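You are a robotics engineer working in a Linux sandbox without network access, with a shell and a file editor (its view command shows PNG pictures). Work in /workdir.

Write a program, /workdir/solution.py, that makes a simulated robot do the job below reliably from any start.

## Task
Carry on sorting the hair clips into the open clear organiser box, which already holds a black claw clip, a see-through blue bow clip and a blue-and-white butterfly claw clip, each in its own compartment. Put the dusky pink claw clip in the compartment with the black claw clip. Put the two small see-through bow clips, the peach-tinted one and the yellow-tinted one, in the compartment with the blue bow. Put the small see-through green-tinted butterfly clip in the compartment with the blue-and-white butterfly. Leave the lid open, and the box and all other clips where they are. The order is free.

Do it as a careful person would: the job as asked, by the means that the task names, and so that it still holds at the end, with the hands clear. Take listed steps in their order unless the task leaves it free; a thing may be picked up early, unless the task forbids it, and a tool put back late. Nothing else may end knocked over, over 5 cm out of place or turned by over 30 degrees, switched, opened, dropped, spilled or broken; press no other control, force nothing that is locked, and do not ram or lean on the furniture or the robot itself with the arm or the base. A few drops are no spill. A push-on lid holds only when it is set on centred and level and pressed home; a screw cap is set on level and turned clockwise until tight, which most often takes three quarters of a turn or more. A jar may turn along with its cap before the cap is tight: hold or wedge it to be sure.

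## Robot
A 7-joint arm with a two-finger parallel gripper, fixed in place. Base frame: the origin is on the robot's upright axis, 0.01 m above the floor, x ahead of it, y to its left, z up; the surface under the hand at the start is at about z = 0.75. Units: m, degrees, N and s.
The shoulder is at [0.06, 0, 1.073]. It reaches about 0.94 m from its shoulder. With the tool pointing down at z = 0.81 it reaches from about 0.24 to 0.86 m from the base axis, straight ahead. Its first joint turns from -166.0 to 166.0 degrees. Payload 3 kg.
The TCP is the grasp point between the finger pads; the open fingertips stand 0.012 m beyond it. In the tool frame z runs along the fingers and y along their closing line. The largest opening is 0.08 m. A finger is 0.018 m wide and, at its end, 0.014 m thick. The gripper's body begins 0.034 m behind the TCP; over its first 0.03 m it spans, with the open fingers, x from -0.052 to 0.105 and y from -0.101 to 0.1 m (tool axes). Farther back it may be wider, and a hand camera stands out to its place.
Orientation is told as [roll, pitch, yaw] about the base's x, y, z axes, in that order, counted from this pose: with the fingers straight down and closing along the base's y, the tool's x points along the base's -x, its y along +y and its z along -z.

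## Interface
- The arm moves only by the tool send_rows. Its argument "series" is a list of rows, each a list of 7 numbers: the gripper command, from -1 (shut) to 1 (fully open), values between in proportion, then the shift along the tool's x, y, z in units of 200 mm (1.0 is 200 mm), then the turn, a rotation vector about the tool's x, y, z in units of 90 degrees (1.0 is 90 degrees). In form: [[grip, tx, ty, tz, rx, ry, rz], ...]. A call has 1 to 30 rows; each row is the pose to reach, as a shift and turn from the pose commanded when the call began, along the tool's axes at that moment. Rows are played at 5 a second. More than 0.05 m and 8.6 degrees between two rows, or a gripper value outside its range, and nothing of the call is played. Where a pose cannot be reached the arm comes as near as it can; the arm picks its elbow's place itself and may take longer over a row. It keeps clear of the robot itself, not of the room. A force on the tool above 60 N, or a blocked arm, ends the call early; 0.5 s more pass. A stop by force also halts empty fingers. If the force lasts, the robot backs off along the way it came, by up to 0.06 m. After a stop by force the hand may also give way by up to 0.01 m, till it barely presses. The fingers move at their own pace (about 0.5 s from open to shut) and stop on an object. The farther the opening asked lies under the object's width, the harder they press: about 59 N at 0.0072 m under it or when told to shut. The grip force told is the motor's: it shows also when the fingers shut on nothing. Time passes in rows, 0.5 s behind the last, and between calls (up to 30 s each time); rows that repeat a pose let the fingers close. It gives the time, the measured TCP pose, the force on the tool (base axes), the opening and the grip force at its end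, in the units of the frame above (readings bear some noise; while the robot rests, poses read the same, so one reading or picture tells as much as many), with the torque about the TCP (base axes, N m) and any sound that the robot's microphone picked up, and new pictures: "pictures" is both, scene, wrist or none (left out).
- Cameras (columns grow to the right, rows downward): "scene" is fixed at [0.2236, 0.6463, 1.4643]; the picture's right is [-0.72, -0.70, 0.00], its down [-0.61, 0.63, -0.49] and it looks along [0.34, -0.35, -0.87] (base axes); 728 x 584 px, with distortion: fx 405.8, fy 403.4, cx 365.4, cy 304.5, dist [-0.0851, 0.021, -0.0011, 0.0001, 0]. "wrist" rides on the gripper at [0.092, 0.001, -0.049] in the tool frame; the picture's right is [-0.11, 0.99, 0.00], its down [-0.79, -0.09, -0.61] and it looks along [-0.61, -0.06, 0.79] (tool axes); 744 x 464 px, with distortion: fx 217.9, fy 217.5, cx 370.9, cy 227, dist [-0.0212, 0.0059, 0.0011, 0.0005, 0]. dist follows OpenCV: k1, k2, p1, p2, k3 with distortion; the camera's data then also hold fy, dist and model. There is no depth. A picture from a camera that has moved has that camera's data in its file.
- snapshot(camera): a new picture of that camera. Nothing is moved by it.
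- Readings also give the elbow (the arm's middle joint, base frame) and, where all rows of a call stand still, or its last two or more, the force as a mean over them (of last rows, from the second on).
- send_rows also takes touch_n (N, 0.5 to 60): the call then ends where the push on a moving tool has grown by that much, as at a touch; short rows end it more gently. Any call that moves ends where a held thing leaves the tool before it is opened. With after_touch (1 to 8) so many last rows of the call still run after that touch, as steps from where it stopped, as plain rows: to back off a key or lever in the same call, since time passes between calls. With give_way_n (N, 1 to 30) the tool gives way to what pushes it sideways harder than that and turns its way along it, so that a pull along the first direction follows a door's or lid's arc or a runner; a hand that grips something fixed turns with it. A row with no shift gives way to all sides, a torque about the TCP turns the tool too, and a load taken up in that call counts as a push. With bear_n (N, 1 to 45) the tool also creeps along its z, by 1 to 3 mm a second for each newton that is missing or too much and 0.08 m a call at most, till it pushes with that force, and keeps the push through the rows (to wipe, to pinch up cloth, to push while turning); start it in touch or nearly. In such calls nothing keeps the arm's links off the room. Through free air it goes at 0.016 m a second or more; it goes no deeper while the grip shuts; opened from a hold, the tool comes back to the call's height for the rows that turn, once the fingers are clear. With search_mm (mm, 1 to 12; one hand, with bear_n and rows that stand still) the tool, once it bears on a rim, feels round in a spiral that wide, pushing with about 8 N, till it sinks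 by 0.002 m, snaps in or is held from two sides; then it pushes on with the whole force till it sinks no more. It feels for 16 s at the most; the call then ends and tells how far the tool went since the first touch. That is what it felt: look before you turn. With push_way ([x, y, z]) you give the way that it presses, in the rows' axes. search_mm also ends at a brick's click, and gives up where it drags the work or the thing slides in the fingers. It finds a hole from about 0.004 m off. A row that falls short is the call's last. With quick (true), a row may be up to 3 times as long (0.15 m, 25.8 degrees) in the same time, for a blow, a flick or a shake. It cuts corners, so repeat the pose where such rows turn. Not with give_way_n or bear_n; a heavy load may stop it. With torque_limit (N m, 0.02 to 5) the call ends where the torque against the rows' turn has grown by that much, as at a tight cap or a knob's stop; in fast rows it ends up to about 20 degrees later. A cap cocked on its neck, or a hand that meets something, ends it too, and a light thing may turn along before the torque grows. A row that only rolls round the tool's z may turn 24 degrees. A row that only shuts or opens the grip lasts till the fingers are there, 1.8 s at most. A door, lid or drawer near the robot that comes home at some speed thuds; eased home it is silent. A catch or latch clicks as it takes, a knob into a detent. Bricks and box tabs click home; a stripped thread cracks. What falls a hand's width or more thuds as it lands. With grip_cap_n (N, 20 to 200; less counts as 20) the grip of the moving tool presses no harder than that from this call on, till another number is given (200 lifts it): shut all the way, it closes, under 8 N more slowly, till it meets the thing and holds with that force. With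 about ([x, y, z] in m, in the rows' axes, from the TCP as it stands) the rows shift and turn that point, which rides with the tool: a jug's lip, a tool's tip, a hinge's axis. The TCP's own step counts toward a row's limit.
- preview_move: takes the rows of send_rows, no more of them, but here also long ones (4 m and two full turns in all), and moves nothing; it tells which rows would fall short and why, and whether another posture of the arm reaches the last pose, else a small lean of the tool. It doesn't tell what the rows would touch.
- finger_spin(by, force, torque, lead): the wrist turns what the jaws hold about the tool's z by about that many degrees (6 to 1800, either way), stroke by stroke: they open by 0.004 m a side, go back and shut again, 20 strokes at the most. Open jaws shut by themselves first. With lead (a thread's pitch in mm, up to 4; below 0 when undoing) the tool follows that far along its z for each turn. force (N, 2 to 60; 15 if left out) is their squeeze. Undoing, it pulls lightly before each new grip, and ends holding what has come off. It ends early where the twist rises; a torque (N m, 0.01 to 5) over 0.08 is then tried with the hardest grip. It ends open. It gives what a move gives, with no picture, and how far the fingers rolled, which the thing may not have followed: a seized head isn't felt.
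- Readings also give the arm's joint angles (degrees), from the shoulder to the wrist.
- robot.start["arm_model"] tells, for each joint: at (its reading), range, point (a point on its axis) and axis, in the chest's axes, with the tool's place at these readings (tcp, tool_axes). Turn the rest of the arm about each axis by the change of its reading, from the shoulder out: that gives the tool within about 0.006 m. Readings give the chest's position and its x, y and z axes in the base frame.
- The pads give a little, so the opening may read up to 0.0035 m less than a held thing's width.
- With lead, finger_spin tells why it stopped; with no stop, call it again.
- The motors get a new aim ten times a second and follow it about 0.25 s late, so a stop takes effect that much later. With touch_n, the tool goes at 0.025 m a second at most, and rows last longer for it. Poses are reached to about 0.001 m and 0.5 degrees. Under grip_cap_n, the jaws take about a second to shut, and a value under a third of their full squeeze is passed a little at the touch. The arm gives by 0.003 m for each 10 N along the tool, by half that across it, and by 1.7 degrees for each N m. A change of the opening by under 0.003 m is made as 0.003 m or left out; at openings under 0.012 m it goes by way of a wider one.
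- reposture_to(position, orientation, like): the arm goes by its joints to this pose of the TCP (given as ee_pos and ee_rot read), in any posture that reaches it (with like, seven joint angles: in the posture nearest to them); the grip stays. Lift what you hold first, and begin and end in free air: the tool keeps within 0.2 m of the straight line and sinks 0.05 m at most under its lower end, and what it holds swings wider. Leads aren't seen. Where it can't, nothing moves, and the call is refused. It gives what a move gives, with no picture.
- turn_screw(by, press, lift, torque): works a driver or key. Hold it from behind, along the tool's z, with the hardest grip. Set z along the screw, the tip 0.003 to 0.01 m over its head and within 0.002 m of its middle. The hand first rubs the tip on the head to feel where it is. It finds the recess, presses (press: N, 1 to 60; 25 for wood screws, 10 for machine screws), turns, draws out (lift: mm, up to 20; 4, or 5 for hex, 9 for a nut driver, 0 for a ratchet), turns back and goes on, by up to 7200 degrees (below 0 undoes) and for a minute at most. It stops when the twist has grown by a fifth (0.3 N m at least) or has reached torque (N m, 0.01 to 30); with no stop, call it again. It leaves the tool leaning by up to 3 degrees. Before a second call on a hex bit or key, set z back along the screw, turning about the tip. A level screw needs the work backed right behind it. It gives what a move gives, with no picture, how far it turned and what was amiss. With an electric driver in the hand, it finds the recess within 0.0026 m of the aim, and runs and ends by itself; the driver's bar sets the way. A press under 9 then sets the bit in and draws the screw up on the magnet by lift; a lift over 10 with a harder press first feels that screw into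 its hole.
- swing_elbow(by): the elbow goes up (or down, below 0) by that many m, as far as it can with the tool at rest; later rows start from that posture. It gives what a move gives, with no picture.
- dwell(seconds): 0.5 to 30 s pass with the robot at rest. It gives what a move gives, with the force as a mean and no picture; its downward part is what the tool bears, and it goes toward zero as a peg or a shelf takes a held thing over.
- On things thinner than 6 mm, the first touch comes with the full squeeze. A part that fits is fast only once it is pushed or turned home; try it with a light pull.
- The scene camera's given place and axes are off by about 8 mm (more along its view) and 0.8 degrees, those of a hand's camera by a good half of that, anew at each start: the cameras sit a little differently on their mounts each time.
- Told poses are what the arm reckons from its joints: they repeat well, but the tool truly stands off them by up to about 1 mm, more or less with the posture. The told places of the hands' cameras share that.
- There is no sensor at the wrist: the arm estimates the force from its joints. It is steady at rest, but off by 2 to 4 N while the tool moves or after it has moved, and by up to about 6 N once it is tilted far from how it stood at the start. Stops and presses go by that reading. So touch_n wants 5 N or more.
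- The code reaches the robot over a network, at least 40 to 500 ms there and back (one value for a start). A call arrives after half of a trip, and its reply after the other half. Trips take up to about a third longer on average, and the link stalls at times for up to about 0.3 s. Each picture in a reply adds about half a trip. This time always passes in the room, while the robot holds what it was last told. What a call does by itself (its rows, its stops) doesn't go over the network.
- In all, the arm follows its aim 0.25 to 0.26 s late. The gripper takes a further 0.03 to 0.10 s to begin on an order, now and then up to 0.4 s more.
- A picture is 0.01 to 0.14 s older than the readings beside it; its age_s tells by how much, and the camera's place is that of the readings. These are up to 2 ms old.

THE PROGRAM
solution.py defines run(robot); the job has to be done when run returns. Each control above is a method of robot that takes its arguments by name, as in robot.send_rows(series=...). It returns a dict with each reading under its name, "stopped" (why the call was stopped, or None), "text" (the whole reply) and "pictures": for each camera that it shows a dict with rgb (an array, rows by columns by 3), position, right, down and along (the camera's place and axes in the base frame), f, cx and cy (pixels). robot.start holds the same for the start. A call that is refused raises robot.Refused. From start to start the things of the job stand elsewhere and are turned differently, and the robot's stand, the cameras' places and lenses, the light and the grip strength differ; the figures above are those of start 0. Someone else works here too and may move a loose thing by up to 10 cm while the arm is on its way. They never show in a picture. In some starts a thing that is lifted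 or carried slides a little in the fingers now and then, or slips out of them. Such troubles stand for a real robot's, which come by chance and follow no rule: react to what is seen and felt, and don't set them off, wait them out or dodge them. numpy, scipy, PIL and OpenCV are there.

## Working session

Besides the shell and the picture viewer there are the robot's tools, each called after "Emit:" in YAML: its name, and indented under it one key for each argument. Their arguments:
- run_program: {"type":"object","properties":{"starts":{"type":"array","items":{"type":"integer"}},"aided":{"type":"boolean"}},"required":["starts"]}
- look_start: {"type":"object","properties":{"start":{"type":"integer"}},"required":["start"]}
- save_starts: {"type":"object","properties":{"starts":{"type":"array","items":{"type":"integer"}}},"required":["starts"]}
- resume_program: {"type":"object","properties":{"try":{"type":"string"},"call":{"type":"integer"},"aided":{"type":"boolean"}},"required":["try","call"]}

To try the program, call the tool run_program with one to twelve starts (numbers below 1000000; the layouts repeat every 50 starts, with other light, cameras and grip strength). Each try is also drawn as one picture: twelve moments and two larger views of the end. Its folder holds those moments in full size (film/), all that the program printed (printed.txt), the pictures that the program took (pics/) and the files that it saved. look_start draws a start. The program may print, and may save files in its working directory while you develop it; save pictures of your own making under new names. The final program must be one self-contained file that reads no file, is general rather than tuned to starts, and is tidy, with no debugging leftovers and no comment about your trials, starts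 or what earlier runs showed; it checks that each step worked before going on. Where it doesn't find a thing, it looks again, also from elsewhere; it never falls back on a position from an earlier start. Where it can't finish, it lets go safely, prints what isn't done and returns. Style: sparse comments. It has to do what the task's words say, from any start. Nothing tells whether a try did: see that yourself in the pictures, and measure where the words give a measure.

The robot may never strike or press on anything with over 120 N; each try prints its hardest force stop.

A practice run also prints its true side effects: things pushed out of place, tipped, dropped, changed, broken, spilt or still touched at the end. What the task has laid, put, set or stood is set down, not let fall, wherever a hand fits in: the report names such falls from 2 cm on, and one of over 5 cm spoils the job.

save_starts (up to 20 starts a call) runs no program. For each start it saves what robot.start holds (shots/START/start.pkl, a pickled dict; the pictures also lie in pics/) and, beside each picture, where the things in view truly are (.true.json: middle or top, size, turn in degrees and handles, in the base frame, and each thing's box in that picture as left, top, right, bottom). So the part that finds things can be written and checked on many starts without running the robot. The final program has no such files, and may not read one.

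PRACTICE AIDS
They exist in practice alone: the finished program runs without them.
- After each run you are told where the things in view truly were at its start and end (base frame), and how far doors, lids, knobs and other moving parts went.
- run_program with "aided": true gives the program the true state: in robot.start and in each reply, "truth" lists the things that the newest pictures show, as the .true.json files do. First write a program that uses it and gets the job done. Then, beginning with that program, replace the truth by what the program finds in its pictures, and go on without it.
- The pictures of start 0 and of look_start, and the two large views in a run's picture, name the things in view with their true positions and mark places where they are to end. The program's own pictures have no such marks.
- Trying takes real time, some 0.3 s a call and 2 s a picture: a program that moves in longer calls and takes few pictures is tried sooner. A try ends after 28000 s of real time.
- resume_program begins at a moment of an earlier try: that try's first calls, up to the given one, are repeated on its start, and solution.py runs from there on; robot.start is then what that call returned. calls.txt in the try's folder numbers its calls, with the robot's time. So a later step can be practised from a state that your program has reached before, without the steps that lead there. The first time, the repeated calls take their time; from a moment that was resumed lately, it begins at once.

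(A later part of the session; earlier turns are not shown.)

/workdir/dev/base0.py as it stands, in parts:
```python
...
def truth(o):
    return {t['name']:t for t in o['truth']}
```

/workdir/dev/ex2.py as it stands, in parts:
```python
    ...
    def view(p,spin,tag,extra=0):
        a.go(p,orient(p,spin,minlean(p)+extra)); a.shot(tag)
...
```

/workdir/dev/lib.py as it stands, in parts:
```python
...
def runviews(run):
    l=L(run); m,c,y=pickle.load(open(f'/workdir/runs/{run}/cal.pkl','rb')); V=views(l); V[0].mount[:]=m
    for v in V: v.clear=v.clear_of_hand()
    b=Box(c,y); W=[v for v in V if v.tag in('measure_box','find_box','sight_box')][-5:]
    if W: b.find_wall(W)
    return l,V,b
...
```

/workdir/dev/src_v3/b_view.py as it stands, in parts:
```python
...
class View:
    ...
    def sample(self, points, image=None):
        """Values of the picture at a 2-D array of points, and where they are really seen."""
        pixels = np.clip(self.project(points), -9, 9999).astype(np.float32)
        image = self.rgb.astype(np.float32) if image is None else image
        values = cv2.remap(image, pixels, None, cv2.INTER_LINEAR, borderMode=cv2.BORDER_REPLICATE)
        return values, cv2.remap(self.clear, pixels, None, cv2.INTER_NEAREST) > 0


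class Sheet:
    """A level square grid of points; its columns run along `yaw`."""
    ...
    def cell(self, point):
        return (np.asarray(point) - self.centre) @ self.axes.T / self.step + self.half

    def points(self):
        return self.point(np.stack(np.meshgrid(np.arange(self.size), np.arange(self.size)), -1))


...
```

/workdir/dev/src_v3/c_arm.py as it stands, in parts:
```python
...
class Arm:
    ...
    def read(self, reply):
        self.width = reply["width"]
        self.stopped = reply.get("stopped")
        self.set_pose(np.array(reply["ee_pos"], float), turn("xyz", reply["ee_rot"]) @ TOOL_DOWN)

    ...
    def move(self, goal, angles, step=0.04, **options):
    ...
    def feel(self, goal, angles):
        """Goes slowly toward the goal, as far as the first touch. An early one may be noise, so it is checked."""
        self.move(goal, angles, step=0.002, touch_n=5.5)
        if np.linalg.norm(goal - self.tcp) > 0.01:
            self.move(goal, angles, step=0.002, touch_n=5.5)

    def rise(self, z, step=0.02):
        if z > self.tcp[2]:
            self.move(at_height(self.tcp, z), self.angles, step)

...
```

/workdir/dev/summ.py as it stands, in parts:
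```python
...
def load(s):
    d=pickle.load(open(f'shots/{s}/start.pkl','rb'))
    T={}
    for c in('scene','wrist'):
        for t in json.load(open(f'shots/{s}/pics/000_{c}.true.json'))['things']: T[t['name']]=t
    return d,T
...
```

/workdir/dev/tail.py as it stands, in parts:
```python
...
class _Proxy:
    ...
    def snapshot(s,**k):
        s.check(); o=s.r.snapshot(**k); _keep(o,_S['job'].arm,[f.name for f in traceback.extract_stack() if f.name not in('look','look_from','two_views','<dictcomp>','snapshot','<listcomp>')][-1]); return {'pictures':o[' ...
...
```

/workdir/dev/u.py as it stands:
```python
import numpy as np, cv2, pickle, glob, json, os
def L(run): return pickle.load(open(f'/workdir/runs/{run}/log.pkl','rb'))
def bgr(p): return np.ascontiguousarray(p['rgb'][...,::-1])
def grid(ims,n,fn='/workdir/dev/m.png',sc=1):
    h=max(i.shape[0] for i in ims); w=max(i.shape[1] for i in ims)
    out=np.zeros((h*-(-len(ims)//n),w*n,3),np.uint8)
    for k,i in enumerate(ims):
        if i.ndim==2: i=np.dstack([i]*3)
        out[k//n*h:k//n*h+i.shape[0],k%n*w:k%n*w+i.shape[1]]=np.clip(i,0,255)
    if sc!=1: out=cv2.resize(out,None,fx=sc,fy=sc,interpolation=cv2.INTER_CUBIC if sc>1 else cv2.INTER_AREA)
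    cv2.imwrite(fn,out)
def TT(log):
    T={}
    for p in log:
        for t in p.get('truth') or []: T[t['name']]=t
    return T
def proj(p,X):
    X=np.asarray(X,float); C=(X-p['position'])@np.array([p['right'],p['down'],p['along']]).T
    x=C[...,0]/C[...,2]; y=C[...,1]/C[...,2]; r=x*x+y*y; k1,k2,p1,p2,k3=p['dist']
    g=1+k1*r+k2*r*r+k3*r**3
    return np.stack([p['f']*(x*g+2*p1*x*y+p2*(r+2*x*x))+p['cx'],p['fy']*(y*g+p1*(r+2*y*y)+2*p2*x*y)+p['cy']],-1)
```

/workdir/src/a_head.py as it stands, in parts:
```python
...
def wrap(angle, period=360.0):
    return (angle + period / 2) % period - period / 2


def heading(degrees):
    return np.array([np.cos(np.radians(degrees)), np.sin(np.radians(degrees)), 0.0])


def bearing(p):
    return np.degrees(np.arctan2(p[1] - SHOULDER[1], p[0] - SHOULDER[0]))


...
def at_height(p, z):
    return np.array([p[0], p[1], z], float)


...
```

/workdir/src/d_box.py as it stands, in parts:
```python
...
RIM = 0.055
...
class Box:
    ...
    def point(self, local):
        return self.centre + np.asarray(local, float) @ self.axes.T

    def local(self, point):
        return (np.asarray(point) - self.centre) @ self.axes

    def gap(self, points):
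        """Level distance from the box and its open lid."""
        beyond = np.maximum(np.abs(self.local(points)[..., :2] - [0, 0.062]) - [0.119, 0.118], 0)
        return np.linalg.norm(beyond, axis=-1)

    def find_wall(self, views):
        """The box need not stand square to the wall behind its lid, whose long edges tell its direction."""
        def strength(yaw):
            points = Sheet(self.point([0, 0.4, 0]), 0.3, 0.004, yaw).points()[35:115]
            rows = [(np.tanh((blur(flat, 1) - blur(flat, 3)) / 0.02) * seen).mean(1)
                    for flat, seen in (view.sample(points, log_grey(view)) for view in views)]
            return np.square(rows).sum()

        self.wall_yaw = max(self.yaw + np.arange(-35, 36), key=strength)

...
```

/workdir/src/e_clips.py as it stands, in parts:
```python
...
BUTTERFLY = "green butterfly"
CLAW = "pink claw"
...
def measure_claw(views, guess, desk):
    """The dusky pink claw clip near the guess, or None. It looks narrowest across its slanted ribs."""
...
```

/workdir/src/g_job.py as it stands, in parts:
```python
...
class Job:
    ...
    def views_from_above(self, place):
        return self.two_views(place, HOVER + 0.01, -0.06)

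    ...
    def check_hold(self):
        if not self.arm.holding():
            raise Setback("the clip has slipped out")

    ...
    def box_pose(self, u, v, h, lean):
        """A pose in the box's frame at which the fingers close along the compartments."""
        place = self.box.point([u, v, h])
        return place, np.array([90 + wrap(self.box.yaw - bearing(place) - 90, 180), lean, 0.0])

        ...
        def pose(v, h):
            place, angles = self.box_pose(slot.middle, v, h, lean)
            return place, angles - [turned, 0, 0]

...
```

```bash
cd /workdir && cat src/g_*.py
```

```text
# ---------------------------------------------------------------- the job

Lead = collections.namedtuple("Lead", "place names trust")
Slot = collections.namedtuple("Slot", "middle end along low high hang lean")
LAST_RESORT, POSSIBLE, LIKELY, NEW_THING = range(4)
RELEASE_HEIGHTS = {CLAW: 0.034, BUTTERFLY: 0.038}


class Job:
    def __init__(self, robot):
        self.arm = Arm(robot)
        self.left = [*BOWS, BUTTERFLY, CLAW]
        self.box = self.homes = self.pile = self.pile_views = self.in_hand = self.taken_from = None
        self.box_untouched, self.wedged = True, False
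        self.failed_grasps = []

    def level(self, place, height):
        return at_height(place, self.box.centre[2] + height)

    def sight_box(self, distance, way):
        view = self.arm.look_from(polar(distance, way, 1.0), 0)
        centre, yaw = search_box([view], polar(distance + 0.1, way, 0), 0.4, DESK_HEIGHTS[2:7:2],
                                 way - 90 + np.arange(-54, 55, 3))
        box, share = Box(centre, yaw).settled([view], height_known=False)
        trace("sweep", way, box.centre, box.yaw, share)
        return box, share, view

    def find_box(self):
        for distance, ways, least in ((0.62, (15, 45, -15), 0.55),
                                      (0.56, (-30, 0, 30, 60), 0.45),
                                      (0.66, (100, 75, 50, 25, 0, -25, -50, -75, -100), 0.4)):
            for way in ways:
                box, share, view = self.sight_box(distance, way)
                if 0.3 < share <= least:
                    box, share, view = self.sight_box(distance, np.clip(bearing(box.centre), -100, 100))
                if share > least and self.measure_box(box, view):
                    return
        raise GiveUp("the box was not found")

    def measure_box(self, rough, overview):
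        """Looks from four sides, which also tells how the camera really sits on the hand."""
        arm = self.arm
        above = at_height(rough.centre, DESK_HEIGHTS.mean() + 0.14)
        views = [arm.look_from(above - 0.03 * tool_axes(above, spin)[:, 0], spin) for spin in (-90, 0, 90, 180)]
        for _ in range(2):
            pads = pad_corners(views)
            fit_mount(views[0], pads)
        for view in views:
            view.clear = view.clear_of_hand()
        box = Box(*search_box(views, rough.centre, 0.2, DESK_HEIGHTS, rough.yaw + np.arange(-3, 4, 1.5)))
        box, share = box.fitted(views, pads)[0].settled(views)[0].fitted(views, pads)
        homes = read_homes(views, box)
        trace("box", box.centre, box.yaw, share, arm.mount)
        if share < 0.55 or not homes:
            arm.mount[:] = 0
            return False
        box.find_wall(views + [overview])
        trace("wall", box.wall_yaw - box.yaw)
        self.box, self.homes = box, homes
        return True

    def look_from(self, place, spin):
        return self.arm.look_from(place - self.box.axes[:, 1] * max(0.125 - self.box.wall_gap(place), 0), spin)

    def two_views(self, place, height, back=0.0):
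        """Pictures from opposite sides, with the hand drawn back toward the camera's side by so much."""
        views = {spin: self.look_from(self.level(place, height) + back * tool_axes(place, spin)[:, 0], spin)
                 for spin in ((90, -90) if self.arm.angles[0] > 0 else (-90, 90))}
        return [views[90], views[-90]]

    def may_lie_at(self, place):
        on_desk = self.box.gap(place) > 0.002 and self.box.wall_gap(place) > 0.04 and self.box.local(place)[0] < 0.19
        return on_desk and 0.27 < radius(place) < 0.94 and apart(place, self.box.centre) < 0.57

    def leads_in(self, views):
        leads = []
        for likeness, solid, place in sorted((spot for view in views for spot in spots(view, self.box.centre[2])),
                                             key=lambda spot: 2 * max(apart(spot[2], self.box.centre), 0.42) - spot[0]):
            if likeness > 0.25 and self.may_lie_at(place) and all(apart(place, lead.place) > 0.022 for lead in leads):
                leads.append(Lead(place, [CLAW] if solid else list(WINGS), LIKELY if likeness > 0.5 else POSSIBLE))
                trace("lead", likeness, solid, place)
        return leads

    def survey(self, stations):
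        way = bearing(self.box.centre)
        return self.leads_in([self.look_from(self.level(polar(distance, way + swing, 0), 0.19), spin)
                              for distance, swing, spin in stations])

    def new_in_pile(self):
        places = new_things(self.pile_views, self.two_views(self.pile, 0.13, 0.03), self.pile)
        return [place for place in places if self.may_lie_at(place)]

    def look_around(self, lead):
        """Leads for a clip that is no longer where it was: new things in the pile, lone things, any clutter."""
        leads, known = [], len(lead.names) == 1
        if known and apart(lead.place, self.pile) < 0.25:
            leads += [Lead(place, lead.names, POSSIBLE) for place in self.new_in_pile()[:4]]
        views = self.two_views(lead.place, 0.17, 0.03)
        leads += [new._replace(trust=POSSIBLE) for new in self.leads_in(views) if apart(new.place, lead.place) < 0.2]
        sheet = Sheet(self.level(lead.place, WING_HEIGHT), 0.2, 0.002)
        crowded = ndimage.uniform_filter(np.float32(clutter(views, sheet, self.box.centre[2]) > 0), 25) > 0.08
        places = sorted(sheet.points()[::25, ::25][crowded[::25, ::25]], key=lambda place: apart(place, lead.place))
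        return leads + [Lead(place, lead.names, LAST_RESORT) for place in places
                        if known and apart(place, lead.place) < 0.14 and self.may_lie_at(place)]

    def searches(self):
        """Ever more thorough ones. Last, what is new in the pile may pass with a poor match."""
        for stations in SURVEYS:
            yield functools.partial(self.survey, stations)
        for name in list(self.left):
            yield functools.partial(self.look_around, Lead(self.pile, [name], LIKELY))
        yield lambda: [Lead(place, list(WINGS), NEW_THING) for place in self.new_in_pile()[:2]]

    def inspect(self, lead):
        """The clip that lies at the lead, or None, and the pictures of it."""
        views, desk = self.two_views(lead.place, HOVER), self.box.centre[2]
        if CLAW in lead.names:
            clip = measure_claw(views, lead.place, desk)
            if clip:
                views += self.views_from_above(clip.middle)
                clip = measure_claw(views, clip.middle, desk)
            return clip, views
        if lead.trust == NEW_THING:
            clip, margin = max((match_wings(views, lead.place, desk + raised, self.left, 0.014)
                                for raised in (0.0, 0.003, 0.006, 0.009)), key=lambda match: match[1])
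            return clip if margin > -0.1 else None, views
        clip, margin = match_wings(views, lead.place, desk, self.left, 0.04)
        return clip if margin > 0 else None, views

    def views_from_above(self, place):
        return self.two_views(place, HOVER + 0.01, -0.06)

    def pick(self, clip, grasp):
        arm = self.arm
        leeway = (0.004 if clip.name == CLAW else 0.0025) + 0.0015 * len(self.failed_grasps)
        self.failed_grasps.append(grasp)
        arm.opening = grasp.opening
        arm.move(self.level(grasp.tcp, HOVER + headroom(grasp.angles) / 2), grasp.angles)
        arm.move(grasp.tcp + 0.026 * UP, grasp.angles, step=0.015)
        arm.feel(grasp.tcp - (0.0 if clip.name == CLAW else 0.006) * UP, grasp.angles)
        trace("down", clip.name, arm.tcp - grasp.tcp)
        if arm.tcp[2] > grasp.tcp[2] + 0.002 + leeway:
            raise Setback("the fingers met something on the way down")
        arm.jaws(0)
        trace("shut", clip.name, arm.width, grasp.width, peek=clip.name)
        if not arm.holding():
            raise Setback("the fingers shut on nothing")
        if grasp.square and abs(arm.width - grasp.width) > leeway or arm.width > grasp.width + 0.002 + leeway:
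            arm.jaws(grasp.opening)
            raise Setback("the clip does not sit right in the fingers")
        self.in_hand, self.taken_from = clip.name, grasp._replace(tcp=arm.tcp)
        arm.rise(grasp.tcp[2] + CARRY, step=0.01)
        self.check_hold()

    def check_hold(self):
        if not self.arm.holding():
            raise Setback("the clip has slipped out")

    def let_go(self, opening, z):
        """Opens, rises, and shuts again: a wing can wedge in a pad's groove and come along."""
        self.arm.jaws(opening)
        self.arm.rise(z, step=0.01)
        self.arm.jaws(0)
        self.wedged = self.arm.holding()

    def carry(self, goal, angles):
        """Keeps low and passes in front of the box, so that nothing can fall into a wrong compartment."""
        arm = self.arm
        for place, spin in ((arm.tcp, arm.angles[0]), (goal, angles[0])):
            u, v, h = self.box.local(place)
            if v > FRONT + 0.005:
                corner = self.box.point([1.1 * u, FRONT, h])
                arm.move(corner, upright(corner, spin), step=0.03)
        arm.move(goal, angles, step=0.03)
        self.check_hold()

    def lift_clear(self):
        self.arm.rise(self.box.centre[2] + HOVER + min(headroom(self.arm.angles), 0.03))
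        self.arm.opening = 0.08

    def set_down(self, place, angles):
        """A clip that was taken up with another lean hangs lower at one end, so it is let go higher."""
        arm, grasp = self.arm, self.taken_from
        dip = 0.024 * np.sin(np.radians(abs(grasp.angles[1] - angles[1])))
        arm.feel(at_height(place, grasp.tcp[2] + 0.002 + dip), angles)
        trace("set down", arm.tcp - grasp.tcp, arm.width, arm.stopped)
        self.let_go(max(arm.width, grasp.width) + 0.01, arm.tcp[2] + CARRY)
        if self.wedged:
            self.put_in(self.in_hand)
        self.lift_clear()

    def shift(self, place):
        angles = np.minimum(self.taken_from.angles, [360, 25, 90])
        self.arm.move(at_height(place, self.arm.tcp[2]), angles, step=0.015)
        self.set_down(place, angles)

    def refit_box(self, view):
        """Follows the box if it has been nudged; a poor fit counts for little."""
        old = self.box
        box, share = old.nudged(view)
        trace("refit", old.local(box.centre), box.yaw - old.yaw, share)
        if share < 0.4:
            views = [self.arm.look_from(old.point([0, FRONT / 2, 0.16]), spin) for spin in (0, 90)]
            found = search_box(views, old.centre, 0.25, old.centre[2:], old.yaw + np.arange(-30, 31, 1.5))
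            box, share = Box(*found).settled(views)
            if share < 0.45:
                raise Setback("the box is not where it was")
        weight = 1.0 if share > 0.8 or apart(box.centre, old.centre) > 0.004 else 0.3
        self.box = Box(self.level(old.centre + weight * (box.centre - old.centre), 0),
                       old.yaw + weight * (box.yaw - old.yaw), old.wall_yaw)

    def slot_for(self, name):
        """The fingers let go at the compartment's free end, with their tips just over what already lies there."""
        middle, end = self.homes[name]
        height = RELEASE_HEIGHTS.get(name, 0.02 if self.box_untouched else 0.029)
        hang = TIP + (CLAW_GRIP if name == CLAW else 0.0)
        lean = least_lean(self.box.point([middle, 0, height + TIP]))
        along = end * min(release_offset(self.arm.width, height, lean), 0.013)
        return Slot(middle, end, along, height + TIP, RIM + hang + (0.018 if self.wedged else 0.008), hang, lean)

    def box_pose(self, u, v, h, lean):
        """A pose in the box's frame at which the fingers close along the compartments."""
        place = self.box.point([u, v, h])
        return place, np.array([90 + wrap(self.box.yaw - bearing(place) - 90, 180), lean, 0.0])

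    def look_in(self, slot):
        self.arm.move(*self.box_pose(slot.middle, slot.along, slot.high, slot.lean), step=0.03)
        view = self.arm.look()
        self.refit_box(view)
        floor = Sheet(self.box.point([slot.middle, 0.016 * slot.end, WING_HEIGHT]), 0.05, 0.001, self.box.yaw)
        return view.sample(floor.points())

    def lower_into(self, slot, least_depth):
        arm = self.arm
        for aside in (0.0, 0.003, -0.003, 0.006, -0.006):
            arm.move(*self.box_pose(slot.middle + aside, slot.along, slot.high, slot.lean), step=0.01)
            self.check_hold()
            arm.feel(*self.box_pose(slot.middle + aside, slot.along, slot.low, slot.lean))
            trace("lowered", self.in_hand, self.box.local(arm.tcp) - [slot.middle, 0, TIP], arm.width, arm.stopped, peek=self.in_hand)
            if DIVIDER_TOP + slot.hang - self.box.local(arm.tcp)[2] > least_depth or not arm.holding():
                return
            arm.rise(self.box.centre[2] + slot.high)
        raise Setback("the clip does not go in")

    def release(self, slot):
        """A clip that clings is noticed while the hand is still low, and a wide opening there mostly frees it."""
        arm, desk, opening = self.arm, self.box.centre[2], self.arm.width + 0.0033
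        low = max(arm.tcp[2] - desk + 0.006, 0.048)
        self.let_go(opening, desk + low)
        if self.wedged:
            arm.move(*self.box_pose(slot.middle, 0.0, low, slot.lean), step=0.004)
            self.let_go(0.05, desk + low)
            trace("placed", "wide", arm.width, peek=self.in_hand)
        self.let_go(opening, desk + slot.high)

    def strip_off(self, slot, height, turned):
        """Levers a wedged clip loose on the front rim, takes it down on the inner finger and flicks it off."""
        arm, lean = self.arm, least_lean(self.box.point([slot.middle, -0.061, TIP]))

        def pose(v, h):
            place, angles = self.box_pose(slot.middle, v, h, lean)
            return place, angles - [turned, 0, 0]

        arm.move(*pose(-0.073, HOVER))
        arm.jaws(0.058)
        for v in (-0.073, -0.061):
            arm.move(*pose(v, height), step=0.002, touch_n=25)
        arm.feel(*pose(-0.061, 0.034))
        trace("lowered", self.box.local(arm.tcp), arm.stopped, peek=self.in_hand)
        arm.jaws(0.07)
        arm.jaws(0.058)
        self.let_go(0.07, self.box.centre[2] + HOVER)
        trace("placed", arm.width, peek=self.in_hand)

    def put_in(self, name):
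        arm, slot = self.arm, self.slot_for(name)
        self.carry(*self.box_pose(slot.middle, FRONT, slot.hang + CARRY, slot.lean))
        arm.rise(self.box.centre[2] + slot.high)
        self.box_untouched = False
        before = self.look_in(slot)
        if not self.wedged:
            self.lower_into(slot, 0.02 if name == CLAW else 0.01)
            self.release(slot)
        for height, turned in itertools.product((0.049, 0.044, 0.039), (0, 180)):
            if self.wedged:
                self.look_in(slot)
                self.strip_off(slot, height, turned)
        if self.wedged:
            raise GiveUp("a clip stays wedged in a pad")
        arm.jaws(0.03)
        change = difference(before, self.look_in(slot))[26:75, 42:59].max()
        trace("placed", name, peek=name)
        trace("change", change)
        self.lift_clear()
        if change < 0.42:
            raise Setback("the clip does not show in its compartment")
        self.left.remove(name)
        self.failed_grasps.clear()

    def fetch(self, clip, views):
        """Puts the clip away or, where the hand can't take it squarely, on a better place: a new lead."""
        grasp, closeness = choose_grasp(clip, self.box, views, self.failed_grasps)
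        if closeness > 0.05 and len(views) == 2:
            grasp, _ = choose_grasp(clip, self.box, views + self.views_from_above(clip.middle), self.failed_grasps)
        if grasp.square:
            self.pick(clip, grasp)
            self.put_in(clip.name)
            return []
        place = open_place(clip.middle, self.box, self.two_views(clip.middle, 0.2, 0.05))
        self.pick(clip, grasp)
        self.shift(place)
        self.failed_grasps.pop()
        return [Lead(place, [clip.name], LIKELY)]

    def follow(self, lead):
        """Deals with one lead, and returns the leads that come of it."""
        still_open = []
        try:
            clip, views = self.inspect(lead)
            if clip is None:
                return self.look_around(lead) if lead.trust >= LIKELY else []
            still_open = [] if clip.name in lead.names else [lead]
            can_wait = clip.name == BUTTERFLY and self.box_untouched and len(lead.names) > 1
            lead = Lead(clip.middle, [clip.name], max(lead.trust, LIKELY))
            return [lead] if can_wait else self.fetch(clip, views) + still_open
        except Setback as setback:
            self.recover(setback)
            return still_open if isinstance(setback, DeadEnd) else [lead._replace(place=self.arm.tcp)] + still_open

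    def recover(self, setback):
        print("Trying again:", setback)
        trace("SETBACK", setback, self.box.local(self.arm.tcp))
        self.free_hand()

    def free_hand(self):
        """Puts back what is still held, and lifts the hand clear."""
        arm, grasp = self.arm, self.taken_from
        with contextlib.suppress(Setback):
            if arm.holding():
                arm.rise(self.box.centre[2] + HOVER + 0.005)
                self.carry(grasp.tcp + CARRY * UP, grasp.angles)
                self.set_down(grasp.tcp, grasp.angles)
        with contextlib.suppress(Setback):
            self.lift_clear()

    def urgency(self, lead):
        """A bow goes in first, while the hand can reach deepest into its compartment."""
        return lead.trust == LAST_RESORT, min(self.left.index(name) for name in lead.names if name in self.left)

    def work_off(self, leads):
        for _ in range(60):
            leads = sorted((lead for lead in leads if set(lead.names) & set(self.left)), key=self.urgency)
            if not leads:
                return
            leads = self.follow(leads[0]) + leads[1:]

    def do(self):
        self.find_box()
        self.pile = self.box.point([0.01, FRONT - 0.025, WING_HEIGHT])
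        self.pile_views = self.two_views(self.pile, 0.13, 0.03)
        for search in self.searches():
            try:
                self.work_off(search())
            except Setback as setback:
                self.recover(setback)
            if not self.left:
                return


def run(robot):
    job = Job(robot)
    try:
        job.do()
    except (GiveUp, Setback, robot.Refused) as reason:
        print("Stopping:", reason)
    if job.box:
        with contextlib.suppress(GiveUp, Setback, robot.Refused):
            job.free_hand()
            job.arm.rise(job.box.centre[2] + 0.2)
    for name in job.left:
        print(f"Not done: the {name} clip was not seen to end in its compartment.")
```

```bash
cd /workdir && cat dev/s.sh; cat dev/tail.py; grep -n -E "claw|grasp|SETBACK|down|shut" runs/032_start101/state.txt | tail -50 | cut -c1-260
```

```text
#!/bin/bash
# brief view of runs: dev/s.sh 015 [regex]
for d in /workdir/runs/$1*; do echo "== $(basename $d)"; grep -E "${2:-SETBACK|shut|set down|change|placed|claw [0-9]}" $d/state.txt | sed -E 's/ (bow|butterfly)//; s/ \| clear [^|]*//; s/; the commanded.*one//' | cut -c1-150; done

import pickle, time, traceback
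_S={}
def _fmt(x):
    if isinstance(x,np.ndarray): return '['+' '.join('%.4f'%v for v in x.ravel())+']'
    if isinstance(x,(float,np.floating)): return '%.4g'%x
    if isinstance(x,(list,tuple)): return '('+' '.join(map(_fmt,x))+')'
    return str(x)[:90]
def trace(*a,peek=None):
    job=_S.get('job'); s='%4.0f p%d '%(_S.get('clock',0),len(_S['log']))+' '.join(map(_fmt,a))
    if peek and _S['aided']:
        o=_S['robot'].snapshot(camera='wrist'); _keep(o,job.arm,'peek '+a[0]); T={t['name']:t for t in o['truth']}; b=job.box
        t=T.get(peek+' hair clip')
        if t and a[0]!='placed': s+=' | inhand %s y%.0f t%d'%(np.round((t['centre']-job.arm.tcp)@job.arm.axes*1e3),wrap(t['yaw']-bearing(job.arm.tcp)-job.arm.angles[0],90),t['tilt'])
        if a[0] in('placed','lowered'):
            for n in ['clear organiser box','blue bow',peek]:
                t=T.get(n+' hair clip',T.get(n))
                if t: s+=' | %s %.0f %.0f %.0f y%.0f t%d'%(n[:5],*b.local(t['centre'])*1e3,wrap(t['yaw']-b.yaw),t['tilt'])
    print(s,file=open('state.txt','a'))
def _keep(o,arm,tag):
    pic=dict(o['pictures']['wrist']); place,axes=camera_pose(pic); axes=axes@arm.camera_axes.T
    pic.update(tag=tag,truth=o.get('truth'),p=place-axes@arm.camera_place,R=axes,cam='wrist',w=arm.width); _S['log'].append(pic)
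class _Proxy:
    def __init__(s,r): s.r=r; s.start=r.start; s.Refused=r.Refused; s.end=time.time()+2400
    def check(s):
        if time.time()>s.end: raise RuntimeError('time budget')
    def snapshot(s,**k):
        s.check(); o=s.r.snapshot(**k); _keep(o,_S['job'].arm,[f.name for f in traceback.extract_stack() if f.name not in('look','look_from','two_views','<dictcomp>','snapshot','<listcomp>')][-1]); return {'pictures':o['pictures']}
    def dwell(s,**k): return s.r.dwell(**k)
    def send_rows(s,**k):
        s.check(); o=s.r.send_rows(**k); _S['clock']=o['clock']
        print('%.1f'%o['clock'],len(k['series']),o['ee_pos'],o['width'],o['wrist_force'],o['joint angles'],o['stopped'],o.get('sound'),file=open('moves.txt','a'))
        return o
_run=run; _init=Job.__init__
def _i(s,r): _init(s,r); _S['job']=s
Job.__init__=_i
def run(robot):
    _S.update(log=[],robot=robot,aided='truth' in robot.start)
    try: _run(_Proxy(robot))
    except Exception: print('CRASH',''.join(traceback.format_exc().splitlines(True)[-7:]))
    finally:
        j=_S['job']; pickle.dump(_S['log'],open('log.pkl','wb')); pickle.dump((j.arm.mount,j.box and j.box.centre,j.box and j.box.yaw),open('cal.pkl','wb'))
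86: 491 p79 down yellow bow [0.0008 0.0002 0.0006]
87: 494 p79 shut yellow bow 0.0311 0.0309 | inhand [1. 0. 6.] y1 t0
93: 527 p86 claw 164 0.04039 0.03553 17 -0.554
94: 532 p88 claw 162 0.03602 0.03368 17 -0.5479
95: 532 p88 grasp ((0 (45 -0 0) 0.05052 True 0))
96: 538 p88 down pink claw [-0.0004 0.0001 -0.0003]
97: 541 p88 shut pink claw 0.0358 0.03652 | inhand [ 1. -0. 27.] y0 t104
98: 544 p89 SETBACK the clip has slipped out [-0.1010 -0.1115 0.0709]
99: 551 p91 claw 62 0.03837 0.03721 17 -0.5459
100: 556 p93 claw 108 0.03641 0.03444 17 -0.5271
101: 556 p93 grasp ((113 (147 -0 0) 0.05192 False 0.004655))
102: 569 p95 down pink claw [-0.0003 0.0005 -0.0002]
103: 572 p95 shut pink claw 0.0328 0.03792 | inhand [-0. -3. 16.] y44 t105
104: 573 p96 SETBACK the clip has slipped out [-0.1169 -0.0694 0.0510]
105: 580 p98 claw 82 0.04107 0.02756 17 -0.5177
106: 585 p100 claw 80 0.03896 0.02777 17 -0.5176
107: 585 p100 grasp ((1 (148 -0 0) 0.05346 True 0))
108: 592 p100 down pink claw [0.0002 0.0004 -0.0004]
109: 595 p100 shut pink claw 0.0328 0.03946 | inhand [ 6. -3. 16.] y-43 t105
110: 597 p101 SETBACK the clip has slipped out [-0.1204 -0.0761 0.0519]
111: 604 p103 claw 98 0.03951 0.03507 17 -0.5408
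112: 609 p105 claw 162 0.03528 0.03389 17 -0.5385
113: 609 p105 grasp ((111 (80 -0 0) 0.04916 False 0.001313))
114: 622 p107 down pink claw [-0.0003 0.0005 0.0003]
115: 626 p107 shut pink claw 0 0.03516 | inhand [-28.  -5.  15.] y-43 t105
116: 626 p108 SETBACK the fingers shut on nothing [-0.1269 -0.0816 0.0333]
117: 631 p110 claw 42 0.03684 0.03603 17 -0.6152
118: 636 p112 claw 44 0.03603 0.03376 17 -0.5692
119: 636 p112 grasp ((6 (109 -0 0) 0.05053 True 0.01252))
120: 642 p112 down pink claw [-0.0001 0.0001 -0.0006]
121: 644 p112 shut pink claw 0.0353 0.03653 | inhand [ 1. -0. 15.] y15 t105
123: 658 p114 lowered pink claw [-0.0003 -0.0070 0.0603] 0.0353 stopped in row 4: the force on the tool changed by as much as was asked; the commanded pos | inhand [ 1.  0. 14.] y15 t106 | clear -1 -3 28 y0 t0 | blue  -21 20 16 y-7 t27 | pink  -93 -7 58 y105 t
124: 665 p115 lowered pink claw [0.0029 -0.0066 0.0601] 0.0353 stopped in row 4: the force on the tool changed by as much as was asked; the commanded pos | inhand [ 1. -0. 14.] y15 t103 | clear 1 -2 28 y0 t0 | blue  -19 20 16 y-7 t27 | pink  -89 -6 58 y105 t10
125: 671 p116 lowered pink claw [-0.0031 -0.0067 0.0616] 0.0353 stopped in row 3: the force on the tool changed by as much as was asked; the commanded pos | inhand [ 1. -0. 15.] y16 t104 | clear -3 -2 28 y-1 t0 | blue  -23 20 16 y-8 t27 | pink  -96 -7 59 y106 
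126: 677 p117 lowered pink claw [0.0059 -0.0074 0.0733] 0.0353 stopped in row 4: the force on the tool changed by as much as was asked; the commanded pos | inhand [ 2. -1. 14.] y15 t104 | clear -3 -2 28 y-1 t0 | blue  -23 20 16 y-8 t27 | pink  -86 -7 71 y105 t
127: 684 p118 lowered pink claw [-0.0067 -0.0069 0.0620] 0.0353 stopped in row 3: the force on the tool changed by as much as was asked; the commanded pos | inhand [ 1. -1. 15.] y15 t104 | clear -7 -2 28 y-1 t0 | blue  -26 21 16 y-8 t27 | pink  -100 -6 59 y105
128: 685 p119 SETBACK the clip does not go in [-0.0999 -0.0081 0.0954]
129: 696 p121 claw 68 0.03984 0.03447 17 -0.5891
130: 701 p123 claw 66 0.03484 0.0337 17 -0.5629
131: 701 p123 grasp ((1 (132 -0 0) 0.04934 True 0))
132: 708 p123 down pink claw [-0.0003 0.0005 -0.0001]
133: 710 p123 shut pink claw 0.0358 0.03534 | inhand [ 1. -1. 27.] y0 t104
134: 715 p124 SETBACK the clip has slipped out [-0.0967 -0.1098 0.0703]
135: 722 p126 claw 84 0.038 0.03621 17 -0.6197
136: 726 p128 claw 6 0.03464 0.03392 17 -0.5833
137: 726 p128 grasp ((42 (74 -0 0) 0.04914 True 0.1016))
138: 733 p128 down pink claw [-0.0002 -0.0000 0.0002]
139: 735 p128 shut pink claw 0.0358 0.03514 | inhand [ 1. -0. 27.] y1 t104
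141: 749 p130 lowered pink claw [-0.0005 -0.0075 0.0338] 0.0358 None | inhand [ 1. -1. 27.] y1 t104 | clear -0 -3 28 y0 t0 | blue  -21 19 16 y-7 t27 | pink  -93 -7 19 y91 t104
143: 764 p132 placed pink claw | clear -1 -3 28 y0 t0 | blue  -20 19 16 y-7 t27 | pink  -92 -8 9 y89 t104
```

```bash
cd /workdir && cat dev/lib.py | head -60; ls shots | wc -l; python3 - <<'E'
import json,glob
for d in sorted(glob.glob('shots/*'),key=lambda s:int(s.split('/')[1])):
    for f in glob.glob(d+'/**/*scene*.true.json',recursive=True):
        T=json.load(open(f)); T=T if isinstance(T,list) else T.get('things',T)
        s=''
        for t in T:
            if any(k in t['name'] for k in('pink claw','peach','yellow bow','green butt')): s+=' %s z%.3f t%s'%(t['name'][:5],t['centre'][2],t.get('tilt'))
        print(d,s)
E
```

```text
import glob,sys
sys.path.insert(0,'/workdir/dev')
from u import *
for _f in sorted(glob.glob('/workdir/src/*.py')): exec(compile(open(_f).read(),_f,'exec'))
def views(log):
    m=np.zeros(6); V=[]
    for p in log:
        if p['cam']!='wrist': continue
        v=View(p,p['p'],p['R'],p.get('w',.08),m); v.tag=p['tag']; v.truth={t['name']:t for t in p.get('truth') or []}; V.append(v)
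    return V
RUNS=sorted(os.path.basename(d) for d in glob.glob('/workdir/runs/01[12]_*'))
def boxtruth(l):
    T=TT(l); c=np.mean([T[f'organiser box {k} compartment']['top'] for k in('first','third','fifth')],0); yaw=T['organiser box first compartment']['yaw']
    return at_height(c+.01875*heading(yaw),l[0]['touch'][2] if 'touch' in l[0] else c[2]-.003),yaw
def calibrated(run):
    l=L(run); m,c,y=pickle.load(open('/workdir/dev/cal.pkl','rb'))[run]; V=views(l); V[0].mount[:]=m
    for v in V: v.clear=v.clear_of_hand()
    return l,V,Box(c,y)
trace=print
def runviews(run):
    l=L(run); m,c,y=pickle.load(open(f'/workdir/runs/{run}/cal.pkl','rb')); V=views(l); V[0].mount[:]=m
    for v in V: v.clear=v.clear_of_hand()
    b=Box(c,y); W=[v for v in V if v.tag in('measure_box','find_box','sight_box')][-5:]
    if W: b.find_wall(W)
    return l,V,b
def facepairs(runs=('014_start53','014_start60','014_start62')):
    for run in runs:
        l,V,box=runviews(run); k=0
        while k<len(V)-1:
            if V[k].tag.split()[0] in('lying','fallen','last'):
                name=V[k].tag.split(' ',1)[1]; t=V[k].truth.get(name+' hair clip')
                if t and t['centre'][2]>.5: yield run,k,name,t,V[k:k+2],box
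                k+=1
            k+=1
30
shots/0  pink  z0.756 t104 peach z0.757 t0 green z0.757 t0 yello z0.757 t0 pink  z0.770 tNone
shots/1  pink  z0.767 t104 peach z0.768 t0 green z0.768 t0 yello z0.768 t0
shots/2  pink  z0.762 t104 peach z0.763 t0 green z0.763 t0 yello z0.763 t0
shots/3  pink  z0.761 t104 peach z0.761 t0 green z0.761 t0 yello z0.761 t0
shots/4  pink  z0.758 t104 peach z0.759 t0 green z0.759 t0 yello z0.759 t0
shots/5  pink  z0.771 t104 peach z0.771 t0 yello z0.771 t0
shots/6  pink  z0.769 t104 peach z0.770 t0 green z0.770 t0 yello z0.770 t0
shots/7  pink  z0.774 t104 peach z0.774 t0 green z0.774 t0 yello z0.774 t0 pink  z0.788 tNone
shots/8  pink  z0.760 t104 peach z0.760 t0 green z0.760 t0 yello z0.760 t0
shots/9  pink  z0.764 t104 peach z0.764 t0 green z0.764 t0 yello z0.764 t0
shots/10  pink  z0.764 t104 peach z0.765 t0 green z0.765 t0 yello z0.765 t0
shots/11  pink  z0.768 t104 peach z0.769 t0 green z0.769 t0 yello z0.769 t0
shots/12  pink  z0.757 t104 peach z0.757 t0 green z0.757 t0 yello z0.757 t0
shots/13  pink  z0.774 t104 peach z0.774 t0 green z0.774 t0 yello z0.774 t0
shots/14  pink  z0.759 t104 peach z0.759 t0 green z0.759 t0 yello z0.759 t0
shots/15  pink  z0.775 t104 peach z0.775 t0 green z0.775 t0 yello z0.775 t0
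shots/16  pink  z0.761 t104 peach z0.761 t0 green z0.761 t0 yello z0.761 t0
shots/17  pink  z0.766 t104 peach z0.766 t0 green z0.766 t0 yello z0.766 t0 pink  z0.779 tNone
shots/18  pink  z0.774 t104 peach z0.774 t0 green z0.774 t0 yello z0.774 t0
shots/19  pink  z0.774 t104 peach z0.774 t0 green z0.774 t0 yello z0.774 t0 pink  z0.787 tNone
shots/20  pink  z0.771 t104 peach z0.771 t0 green z0.771 t0 yello z0.771 t0
shots/21  pink  z0.764 t104 peach z0.764 t0 green z0.764 t0 yello z0.764 t0
shots/22  pink  z0.761 t104 peach z0.762 t0 green z0.762 t0 yello z0.762 t0
shots/23  pink  z0.772 t104 peach z0.772 t0 green z0.772 t0 yello z0.772 t0
shots/24  pink  z0.769 t104 peach z0.770 t0 green z0.770 t0 yello z0.770 t0
shots/25  pink  z0.767 t104 peach z0.768 t0 green z0.768 t0 yello z0.768 t0
shots/26  pink  z0.772 t104 peach z0.773 t0 green z0.773 t0 yello z0.773 t0 pink  z0.786 tNone
shots/27  pink  z0.760 t104 peach z0.761 t0 green z0.761 t0 yello z0.761 t0
shots/28  pink  z0.756 t104 peach z0.756 t0 green z0.756 t0 yello z0.756 t0 pink  z0.770 tNone
shots/29  pink  z0.760 t104 peach z0.760 t0 green z0.760 t0 yello z0.760 t0
```

```bash
cd /workdir && cat > dev/t50.py <<'E'
from lib import *
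l,V,box=runviews('032_start101')
rows=[]
for ks in ([84,85,86,87],[89,90,91,92],[96,97,98,99],[101,102,103,104],[108,109,110,111],[119,120,121,122]):
    row=[]
    for k in ks:
        v=V[k]; t=v.truth.get('pink claw hair clip')
        if not t: row.append(np.zeros((251,251,3),np.uint8)); continue
        c=np.array(t['centre'])
        sh=Sheet(at_height(c,box.centre[2]+.014),.05,.0004)
        im=np.uint8(np.clip(v.sample(sh.points())[0],0,255)).copy()
        a=sh.cell(c); b=sh.cell(c+.03*heading(t['yaw']))
        cv2.line(im,tuple(np.int32(a)),tuple(np.int32(b)),(0,255,0),1)
        row.append(im)
    print(ks,V[ks[0]].tag,t['centre'],t['yaw'],t['tilt'],t['size'])
    rows.append(np.hstack(row))
im=np.vstack([np.hstack(rows[i:i+2]) for i in (0,2,4)])
cv2.imwrite('dev/o.png',cv2.resize(im[...,::-1],None,fx=.8,fy=.8,interpolation=cv2.INTER_AREA))
E
python3 dev/t50.py
```

```text
[84, 85, 86, 87] inspect [0.665, 0.307, 0.767] -18.0 104 [0.037, 0.016, 0.032]
[89, 90, 91, 92] inspect [0.714, 0.256, 0.779] 120.0 105 [0.037, 0.016, 0.032]
[96, 97, 98, 99] inspect [0.713, 0.26, 0.779] 125.0 105 [0.037, 0.016, 0.032]
[101, 102, 103, 104] inspect [0.703, 0.267, 0.779] 176.0 105 [0.037, 0.016, 0.032]
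[108, 109, 110, 111] inspect [0.701, 0.295, 0.779] 59.0 105 [0.037, 0.016, 0.032]
[119, 120, 121, 122] inspect [0.689, 0.284, 0.767] 66.0 104 [0.037, 0.016, 0.032]
```

View /workdir/dev/o.png

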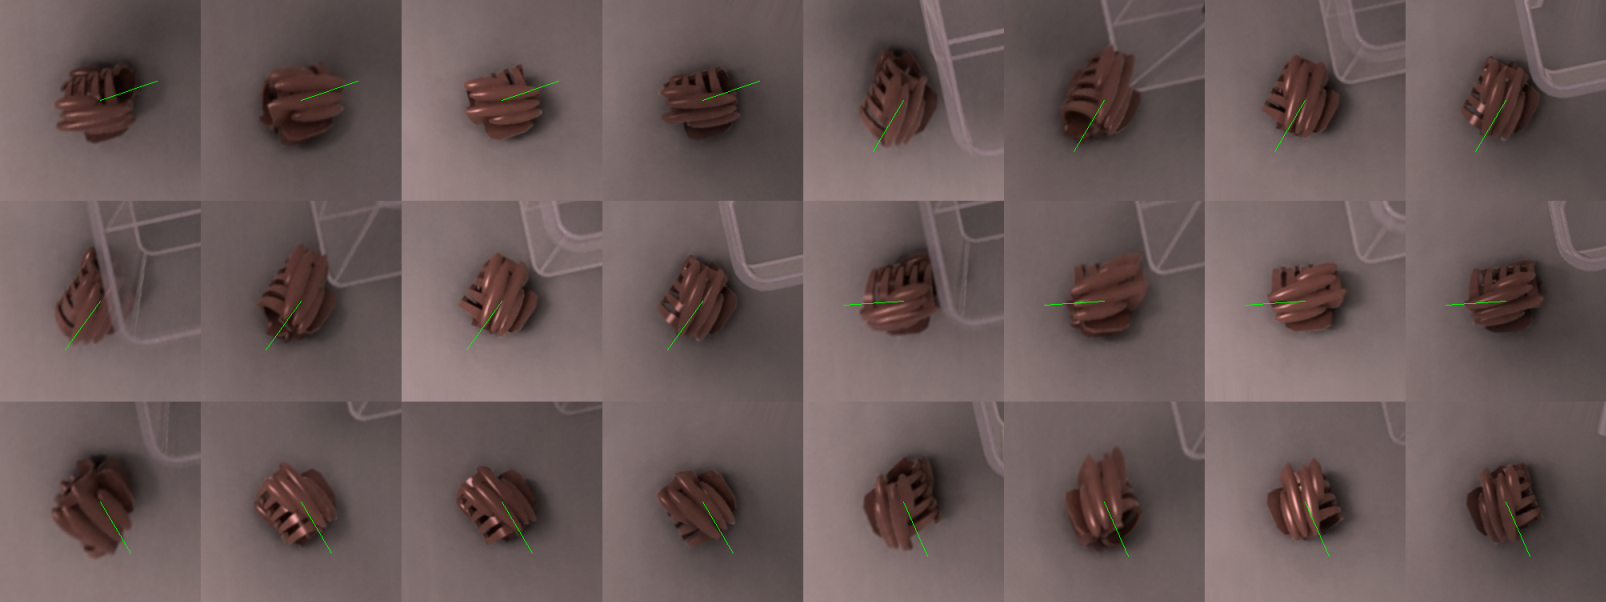

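```bash
cd /workdir && python3 - <<'E'
import re
p='src/g_job.py'; s=open(p).read()
s=s.replace('''RELEASE_HEIGHTS = {CLAW: 0.034, BUTTERFLY: 0.038}
''','''RELEASE_HEIGHTS = {CLAW: 0.034, BUTTERFLY: 0.038}
# Ways into a compartment, as shift and twist. A claw that lay on its other side slants the other way.
ENTRIES = [(0.0, 0), (0.003, 0), (-0.003, 0), (0.0, -14), (0.003, -14), (-0.003, -14), (0.006, 0), (-0.006, 0)]
''')
s=s.replace('''    def box_pose(self, u, v, h, lean):
        """A pose in the box's frame at which the fingers close along the compartments."""
        place = self.box.point([u, v, h])
        return place, np.array([90 + wrap(self.box.yaw - bearing(place) - 90, 180), lean, 0.0])
''','''    def box_pose(self, u, v, h, lean, twist=0.0):
        """A pose in the box's frame at which the fingers close along the compartments."""
        place = self.box.point([u, v, h])
        return place, np.array([90 + wrap(self.box.yaw - bearing(place) - 90, 180) + twist, lean, 0.0])
''')
s=s.replace('''        for aside in (0.0, 0.003, -0.003, 0.006, -0.006):
            arm.move(*self.box_pose(slot.middle + aside, slot.along, slot.high, slot.lean), step=0.01)
            self.check_hold()
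            arm.feel(*self.box_pose(slot.middle + aside, slot.along, slot.low, slot.lean))
''','''        for aside, twist in ENTRIES:
            arm.move(*self.box_pose(slot.middle + aside, slot.along, slot.high, slot.lean, twist), step=0.01)
            self.check_hold()
            arm.feel(*self.box_pose(slot.middle + aside, slot.along, slot.low, slot.lean, twist))
''')
s=s.replace('''                views += self.views_from_above(clip.middle)
                clip = measure_claw(views, clip.middle, desk)
''','''                views = [view for view in views if not self.box.hides(clip.middle, view)]
                views += self.views_from_above(clip.middle)
                clip = measure_claw(views, clip.middle, desk)
''')
open(p,'w').write(s)
p='src/d_box.py'; s=open(p).read()
s=s.replace('''    def find_wall(self, views):''','''    def hides(self, place, view):
        ray = np.linspace(place, view.pose()[0], 30)
        return self.gap(ray[self.local(ray)[:, 2] < RIM]).min() < 0.015

    def find_wall(self, views):''')
open(p,'w').write(s)
E
cat > dev/ex15.py <<'E'

_i2=Job.__init__
def _i3(s,r): _i2(s,r); s.left=[CLAW]; s.box_untouched=False
Job.__init__=_i3
_fb=Job.find_box
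def _fb2(s):
    s.arm.opening=.08; s.arm.rise(1.0); _fb(s)
Job.find_box=_fb2
_ai=Arm.__init__
def _ai2(s,robot):
    if 'wrist' not in robot.start.get('pictures',{}):
        robot.start=dict(robot.start); robot.start['pictures']=robot.r.snapshot(camera='wrist')['pictures']
    _ai(s,robot)
Arm.__init__=_ai2
E
./build.sh dev dev/ex15.py; grep -n -E " (57[3-6]|62[6-8])\.[0-9]" runs/032_start101/calls.txt | cut -c1-120; head -3 runs/032_start101/calls.txt | cut -c1-150
```

```text
1264 solution.py
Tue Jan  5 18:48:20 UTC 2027
333:333 573.4 s send_rows
334:334 575.0 s dwell
335:335 576.0 s send_rows
369:369 627.1 s send_rows
370:370 628.2 s send_rows
371:371 628.3 s snapshot
1 2.4 s send_rows
2 2.5 s snapshot
3 8.0 s send_rows
```

Emit:
resume_program:
  try: "032_start101"
  call: 336
  aided: true

```text
start 101: the program ran to its end; ended at 777 s after 123 calls; force stops 0; side effects: peach bow hair clip was let fall 3 cm into its place; green butterfly hair clip was let fall 4 cm into its place; picture: runs/033_start101/film.png
truly, at the start (base frame, m): pink claw hair clip middle [0.665, 0.307, 0.767], turned -18.0 degrees; organiser box first compartment top [0.78, 0.216, 0.764], turned -101.0 degrees; peach bow hair clip middle [0.475, 0.373, 0.768], turned -5.0 degrees; organiser box third compartment top [0.767, 0.142, 0.764], turned -101.0 degrees; green butterfly hair clip middle [0.624, 0.462, 0.768], turned -116.0 degrees; organiser box fifth compartment top [0.753, 0.068, 0.764], turned -101.0 degrees; yellow bow hair clip middle [0.505, 0.237, 0.768], turned -149.0 degrees; silver bow hair clip middle [0.471, 0.054, 0.768], turned -20.0 degrees; cream spotted bow hair clip middle [0.524, 0.079, 0.77], turned -5.0 degrees; pink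 bear hair clip middle [0.552, 0.11, 0.769], turned -92.0 degrees; white plush rabbit middle [0.565, -0.086, 0.778]; long pale pink hair clip middle [0.572, 0.089, 0.767], turned -2.0 degrees; lilac flower hair clip middle [0.601, 0.086, 0.774], turned 9.0 degrees; blue star hair clip middle [0.588, 0.114, 0.768], turned -103.0 degrees; pink flat hair clip jaw middle [0.626, 0.012, 0.773], turned to -0.0 degrees (shut 0.0, open 26.0); pink flat hair clip middle [0.619, 0.011, 0.768], turned -176.0 degrees
truly, at the end (base frame, m): pink claw hair clip middle [0.763, 0.215, 0.782], turned 173.0 degrees; organiser box first compartment top [0.772, 0.212, 0.764], turned -101.0 degrees; peach bow hair clip middle [0.754, 0.136, 0.771], turned 57.0 degrees; organiser box third compartment top [0.758, 0.138, 0.764], turned -101.0 degrees; green butterfly hair clip middle [0.73, 0.068, 0.772], turned 32.0 degrees; yellow bow hair clip middle [0.756, 0.138, 0.781], turned 171.0 degrees; black claw hair clip jaw middle [0.801, 0.205, 0.779], turned to -0.0 degrees (shut 0.0, open 52.0); pink claw hair clip jaw middle [0.762, 0.211, 0.769], turned to -0.0 degrees (shut 0.0, open 52.0); black claw hair clip middle [0.799, 0.206, 0.77], turned -100.0 degrees; blue bow hair clip middle [0.777, 0.136, 0.777], turned -108.0 degrees; yellow bow hair clip jaw middle [0.756, 0.139, 0.775], turned to -0.0 degrees (shut 0.0, open 24.0); clear organiser box middle [0.752, 0.12, 0.789], turned -101.0 degrees; yellow box handle middle [0.833, 0.105, 0.792], turned to 0.4 degrees (shut 0.0, open 90.0); organiser box lid middle [0.857, 0.1, 0.793], turned to 194.0 degrees (shut 0.0, open 194.0); blue butterfly claw hair clip jaw middle [0.759, 0.061, 0.788], turned to -0.0 degrees (shut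 0.0, open 52.0); blue butterfly claw hair clip middle [0.758, 0.061, 0.774], turned -121.0 degrees
truly, parts that move: pink flat hair clip jaw turns from 0 (shut) to 26 (open) degrees: -0 at the start, -0 to -0 on the way, -0 at the end; black flat hair clip jaw turns from 0 (shut) to 26 (open) degrees: -0 at the start, -0 to -0 on the way, -0 at the end; frosted flat hair clip jaw turns from 0 (shut) to 26 (open) degrees: -0 at the start, -0 to -0 on the way, -0 at the end; blue butterfly claw hair clip jaw turns from 0 (shut) to 52 (open) degrees: -0 at the start, -0 to -0 on the way, -0 at the end; yellow box handle turns from 0 (shut) to 90 (open) degrees: 0.3 at the start, 0.3 to 0.4 on the way, 0.4 at the end; organiser box lid turns from 0 (shut) to 194 (open) degrees: 194 at the start, 194 to 194 on the way, 194 at the end; black claw hair clip jaw turns from 0 (shut) to 52 (open) degrees: -0 at the start, -0 to -0 on the way, -0 at the end; organiser box latch turns from 0 (shut) to 100 (open) degrees: 70 at the start, 70 to 70 on the way, 70 at the end
Trying again: the clip has slipped out
Trying again: the clip has slipped out
```

```bash
cd /workdir && grep -E "claw|grasp|SETBACK|down|shut" runs/033_start101/state.txt | grep -v homes | cut -c1-200
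```

```text
 626 p14 claw 74 0.04145 0.02827 17 -0.5403
 630 p16 claw 114 0.03564 0.03386 17 -0.5206
 630 p16 grasp ((113 (146 -0 0) 0.05322 False 0.005706))
 644 p18 down pink claw [-0.0002 0.0002 -0.0004]
 651 p18 shut pink claw 0.0199 0.03922 | inhand [-3. -7. 18.] y-22 t108
 652 p19 SETBACK the clip has slipped out [-0.1202 -0.0697 0.0663]
 658 p21 claw 62 0.03309 0.03324 17 -0.4835
 662 p23 claw 148 0.03555 0.0339 17 -0.5075
 662 p23 grasp ((110 (65 -0 0) 0.05017 False 0))
 675 p25 down pink claw [-0.0001 0.0002 -0.0006]
 678 p25 shut pink claw 0.035 0.03617 | inhand [-2. -0. 15.] y-16 t105
 686 p26 set down [-0.0851 0.0573 0.0023] 0.035 None
 698 p28 claw 106 0.04254 0.03403 17 -0.5165
 703 p30 claw 160 0.03624 0.03384 17 -0.5384
 703 p30 grasp ((0 (40 -0 0) 0.05074 True 0))
 710 p30 down pink claw [-0.0005 -0.0003 0.0002]
 713 p30 shut pink claw 0.035 0.03674 | inhand [ 0.  0. 16.] y18 t105
 714 p31 SETBACK the clip has slipped out [-0.1672 -0.1689 0.0542]
 721 p33 claw 152 0.04183 0.03458 17 -0.4782
 728 p35 claw 156 0.03618 0.03333 17 -0.524
 728 p35 grasp ((60 (36 -0 0) 0.05068 True 0))
 734 p35 down pink claw [0.0005 0.0001 0.0005]
 737 p35 shut pink claw 0.035 0.03668 | inhand [-1.  1. 15.] y13 t105
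 750 p37 lowered pink claw [-0.0010 -0.0073 0.0562] 0.035 stopped in row 5: the force on the tool changed by as much as was asked; the commanded pos | inhand [-0.  0. 15.] y14 t118 | clear 2 -3 28 y-0
 759 p38 lowered pink claw [0.0034 -0.0076 0.0351] 0.035 None | inhand [ 0. -0. 15.] y13 t119 | clear 6 -3 28 y1 t0 | blue  -15 19 16 y-6 t27 | pink  -90 -7 32 y-77 t119
 774 p40 placed pink claw | clear 0 -2 28 y0 t0 | blue  -20 19 16 y-7 t27 | pink  -95 -10 21 y-86 t105
```

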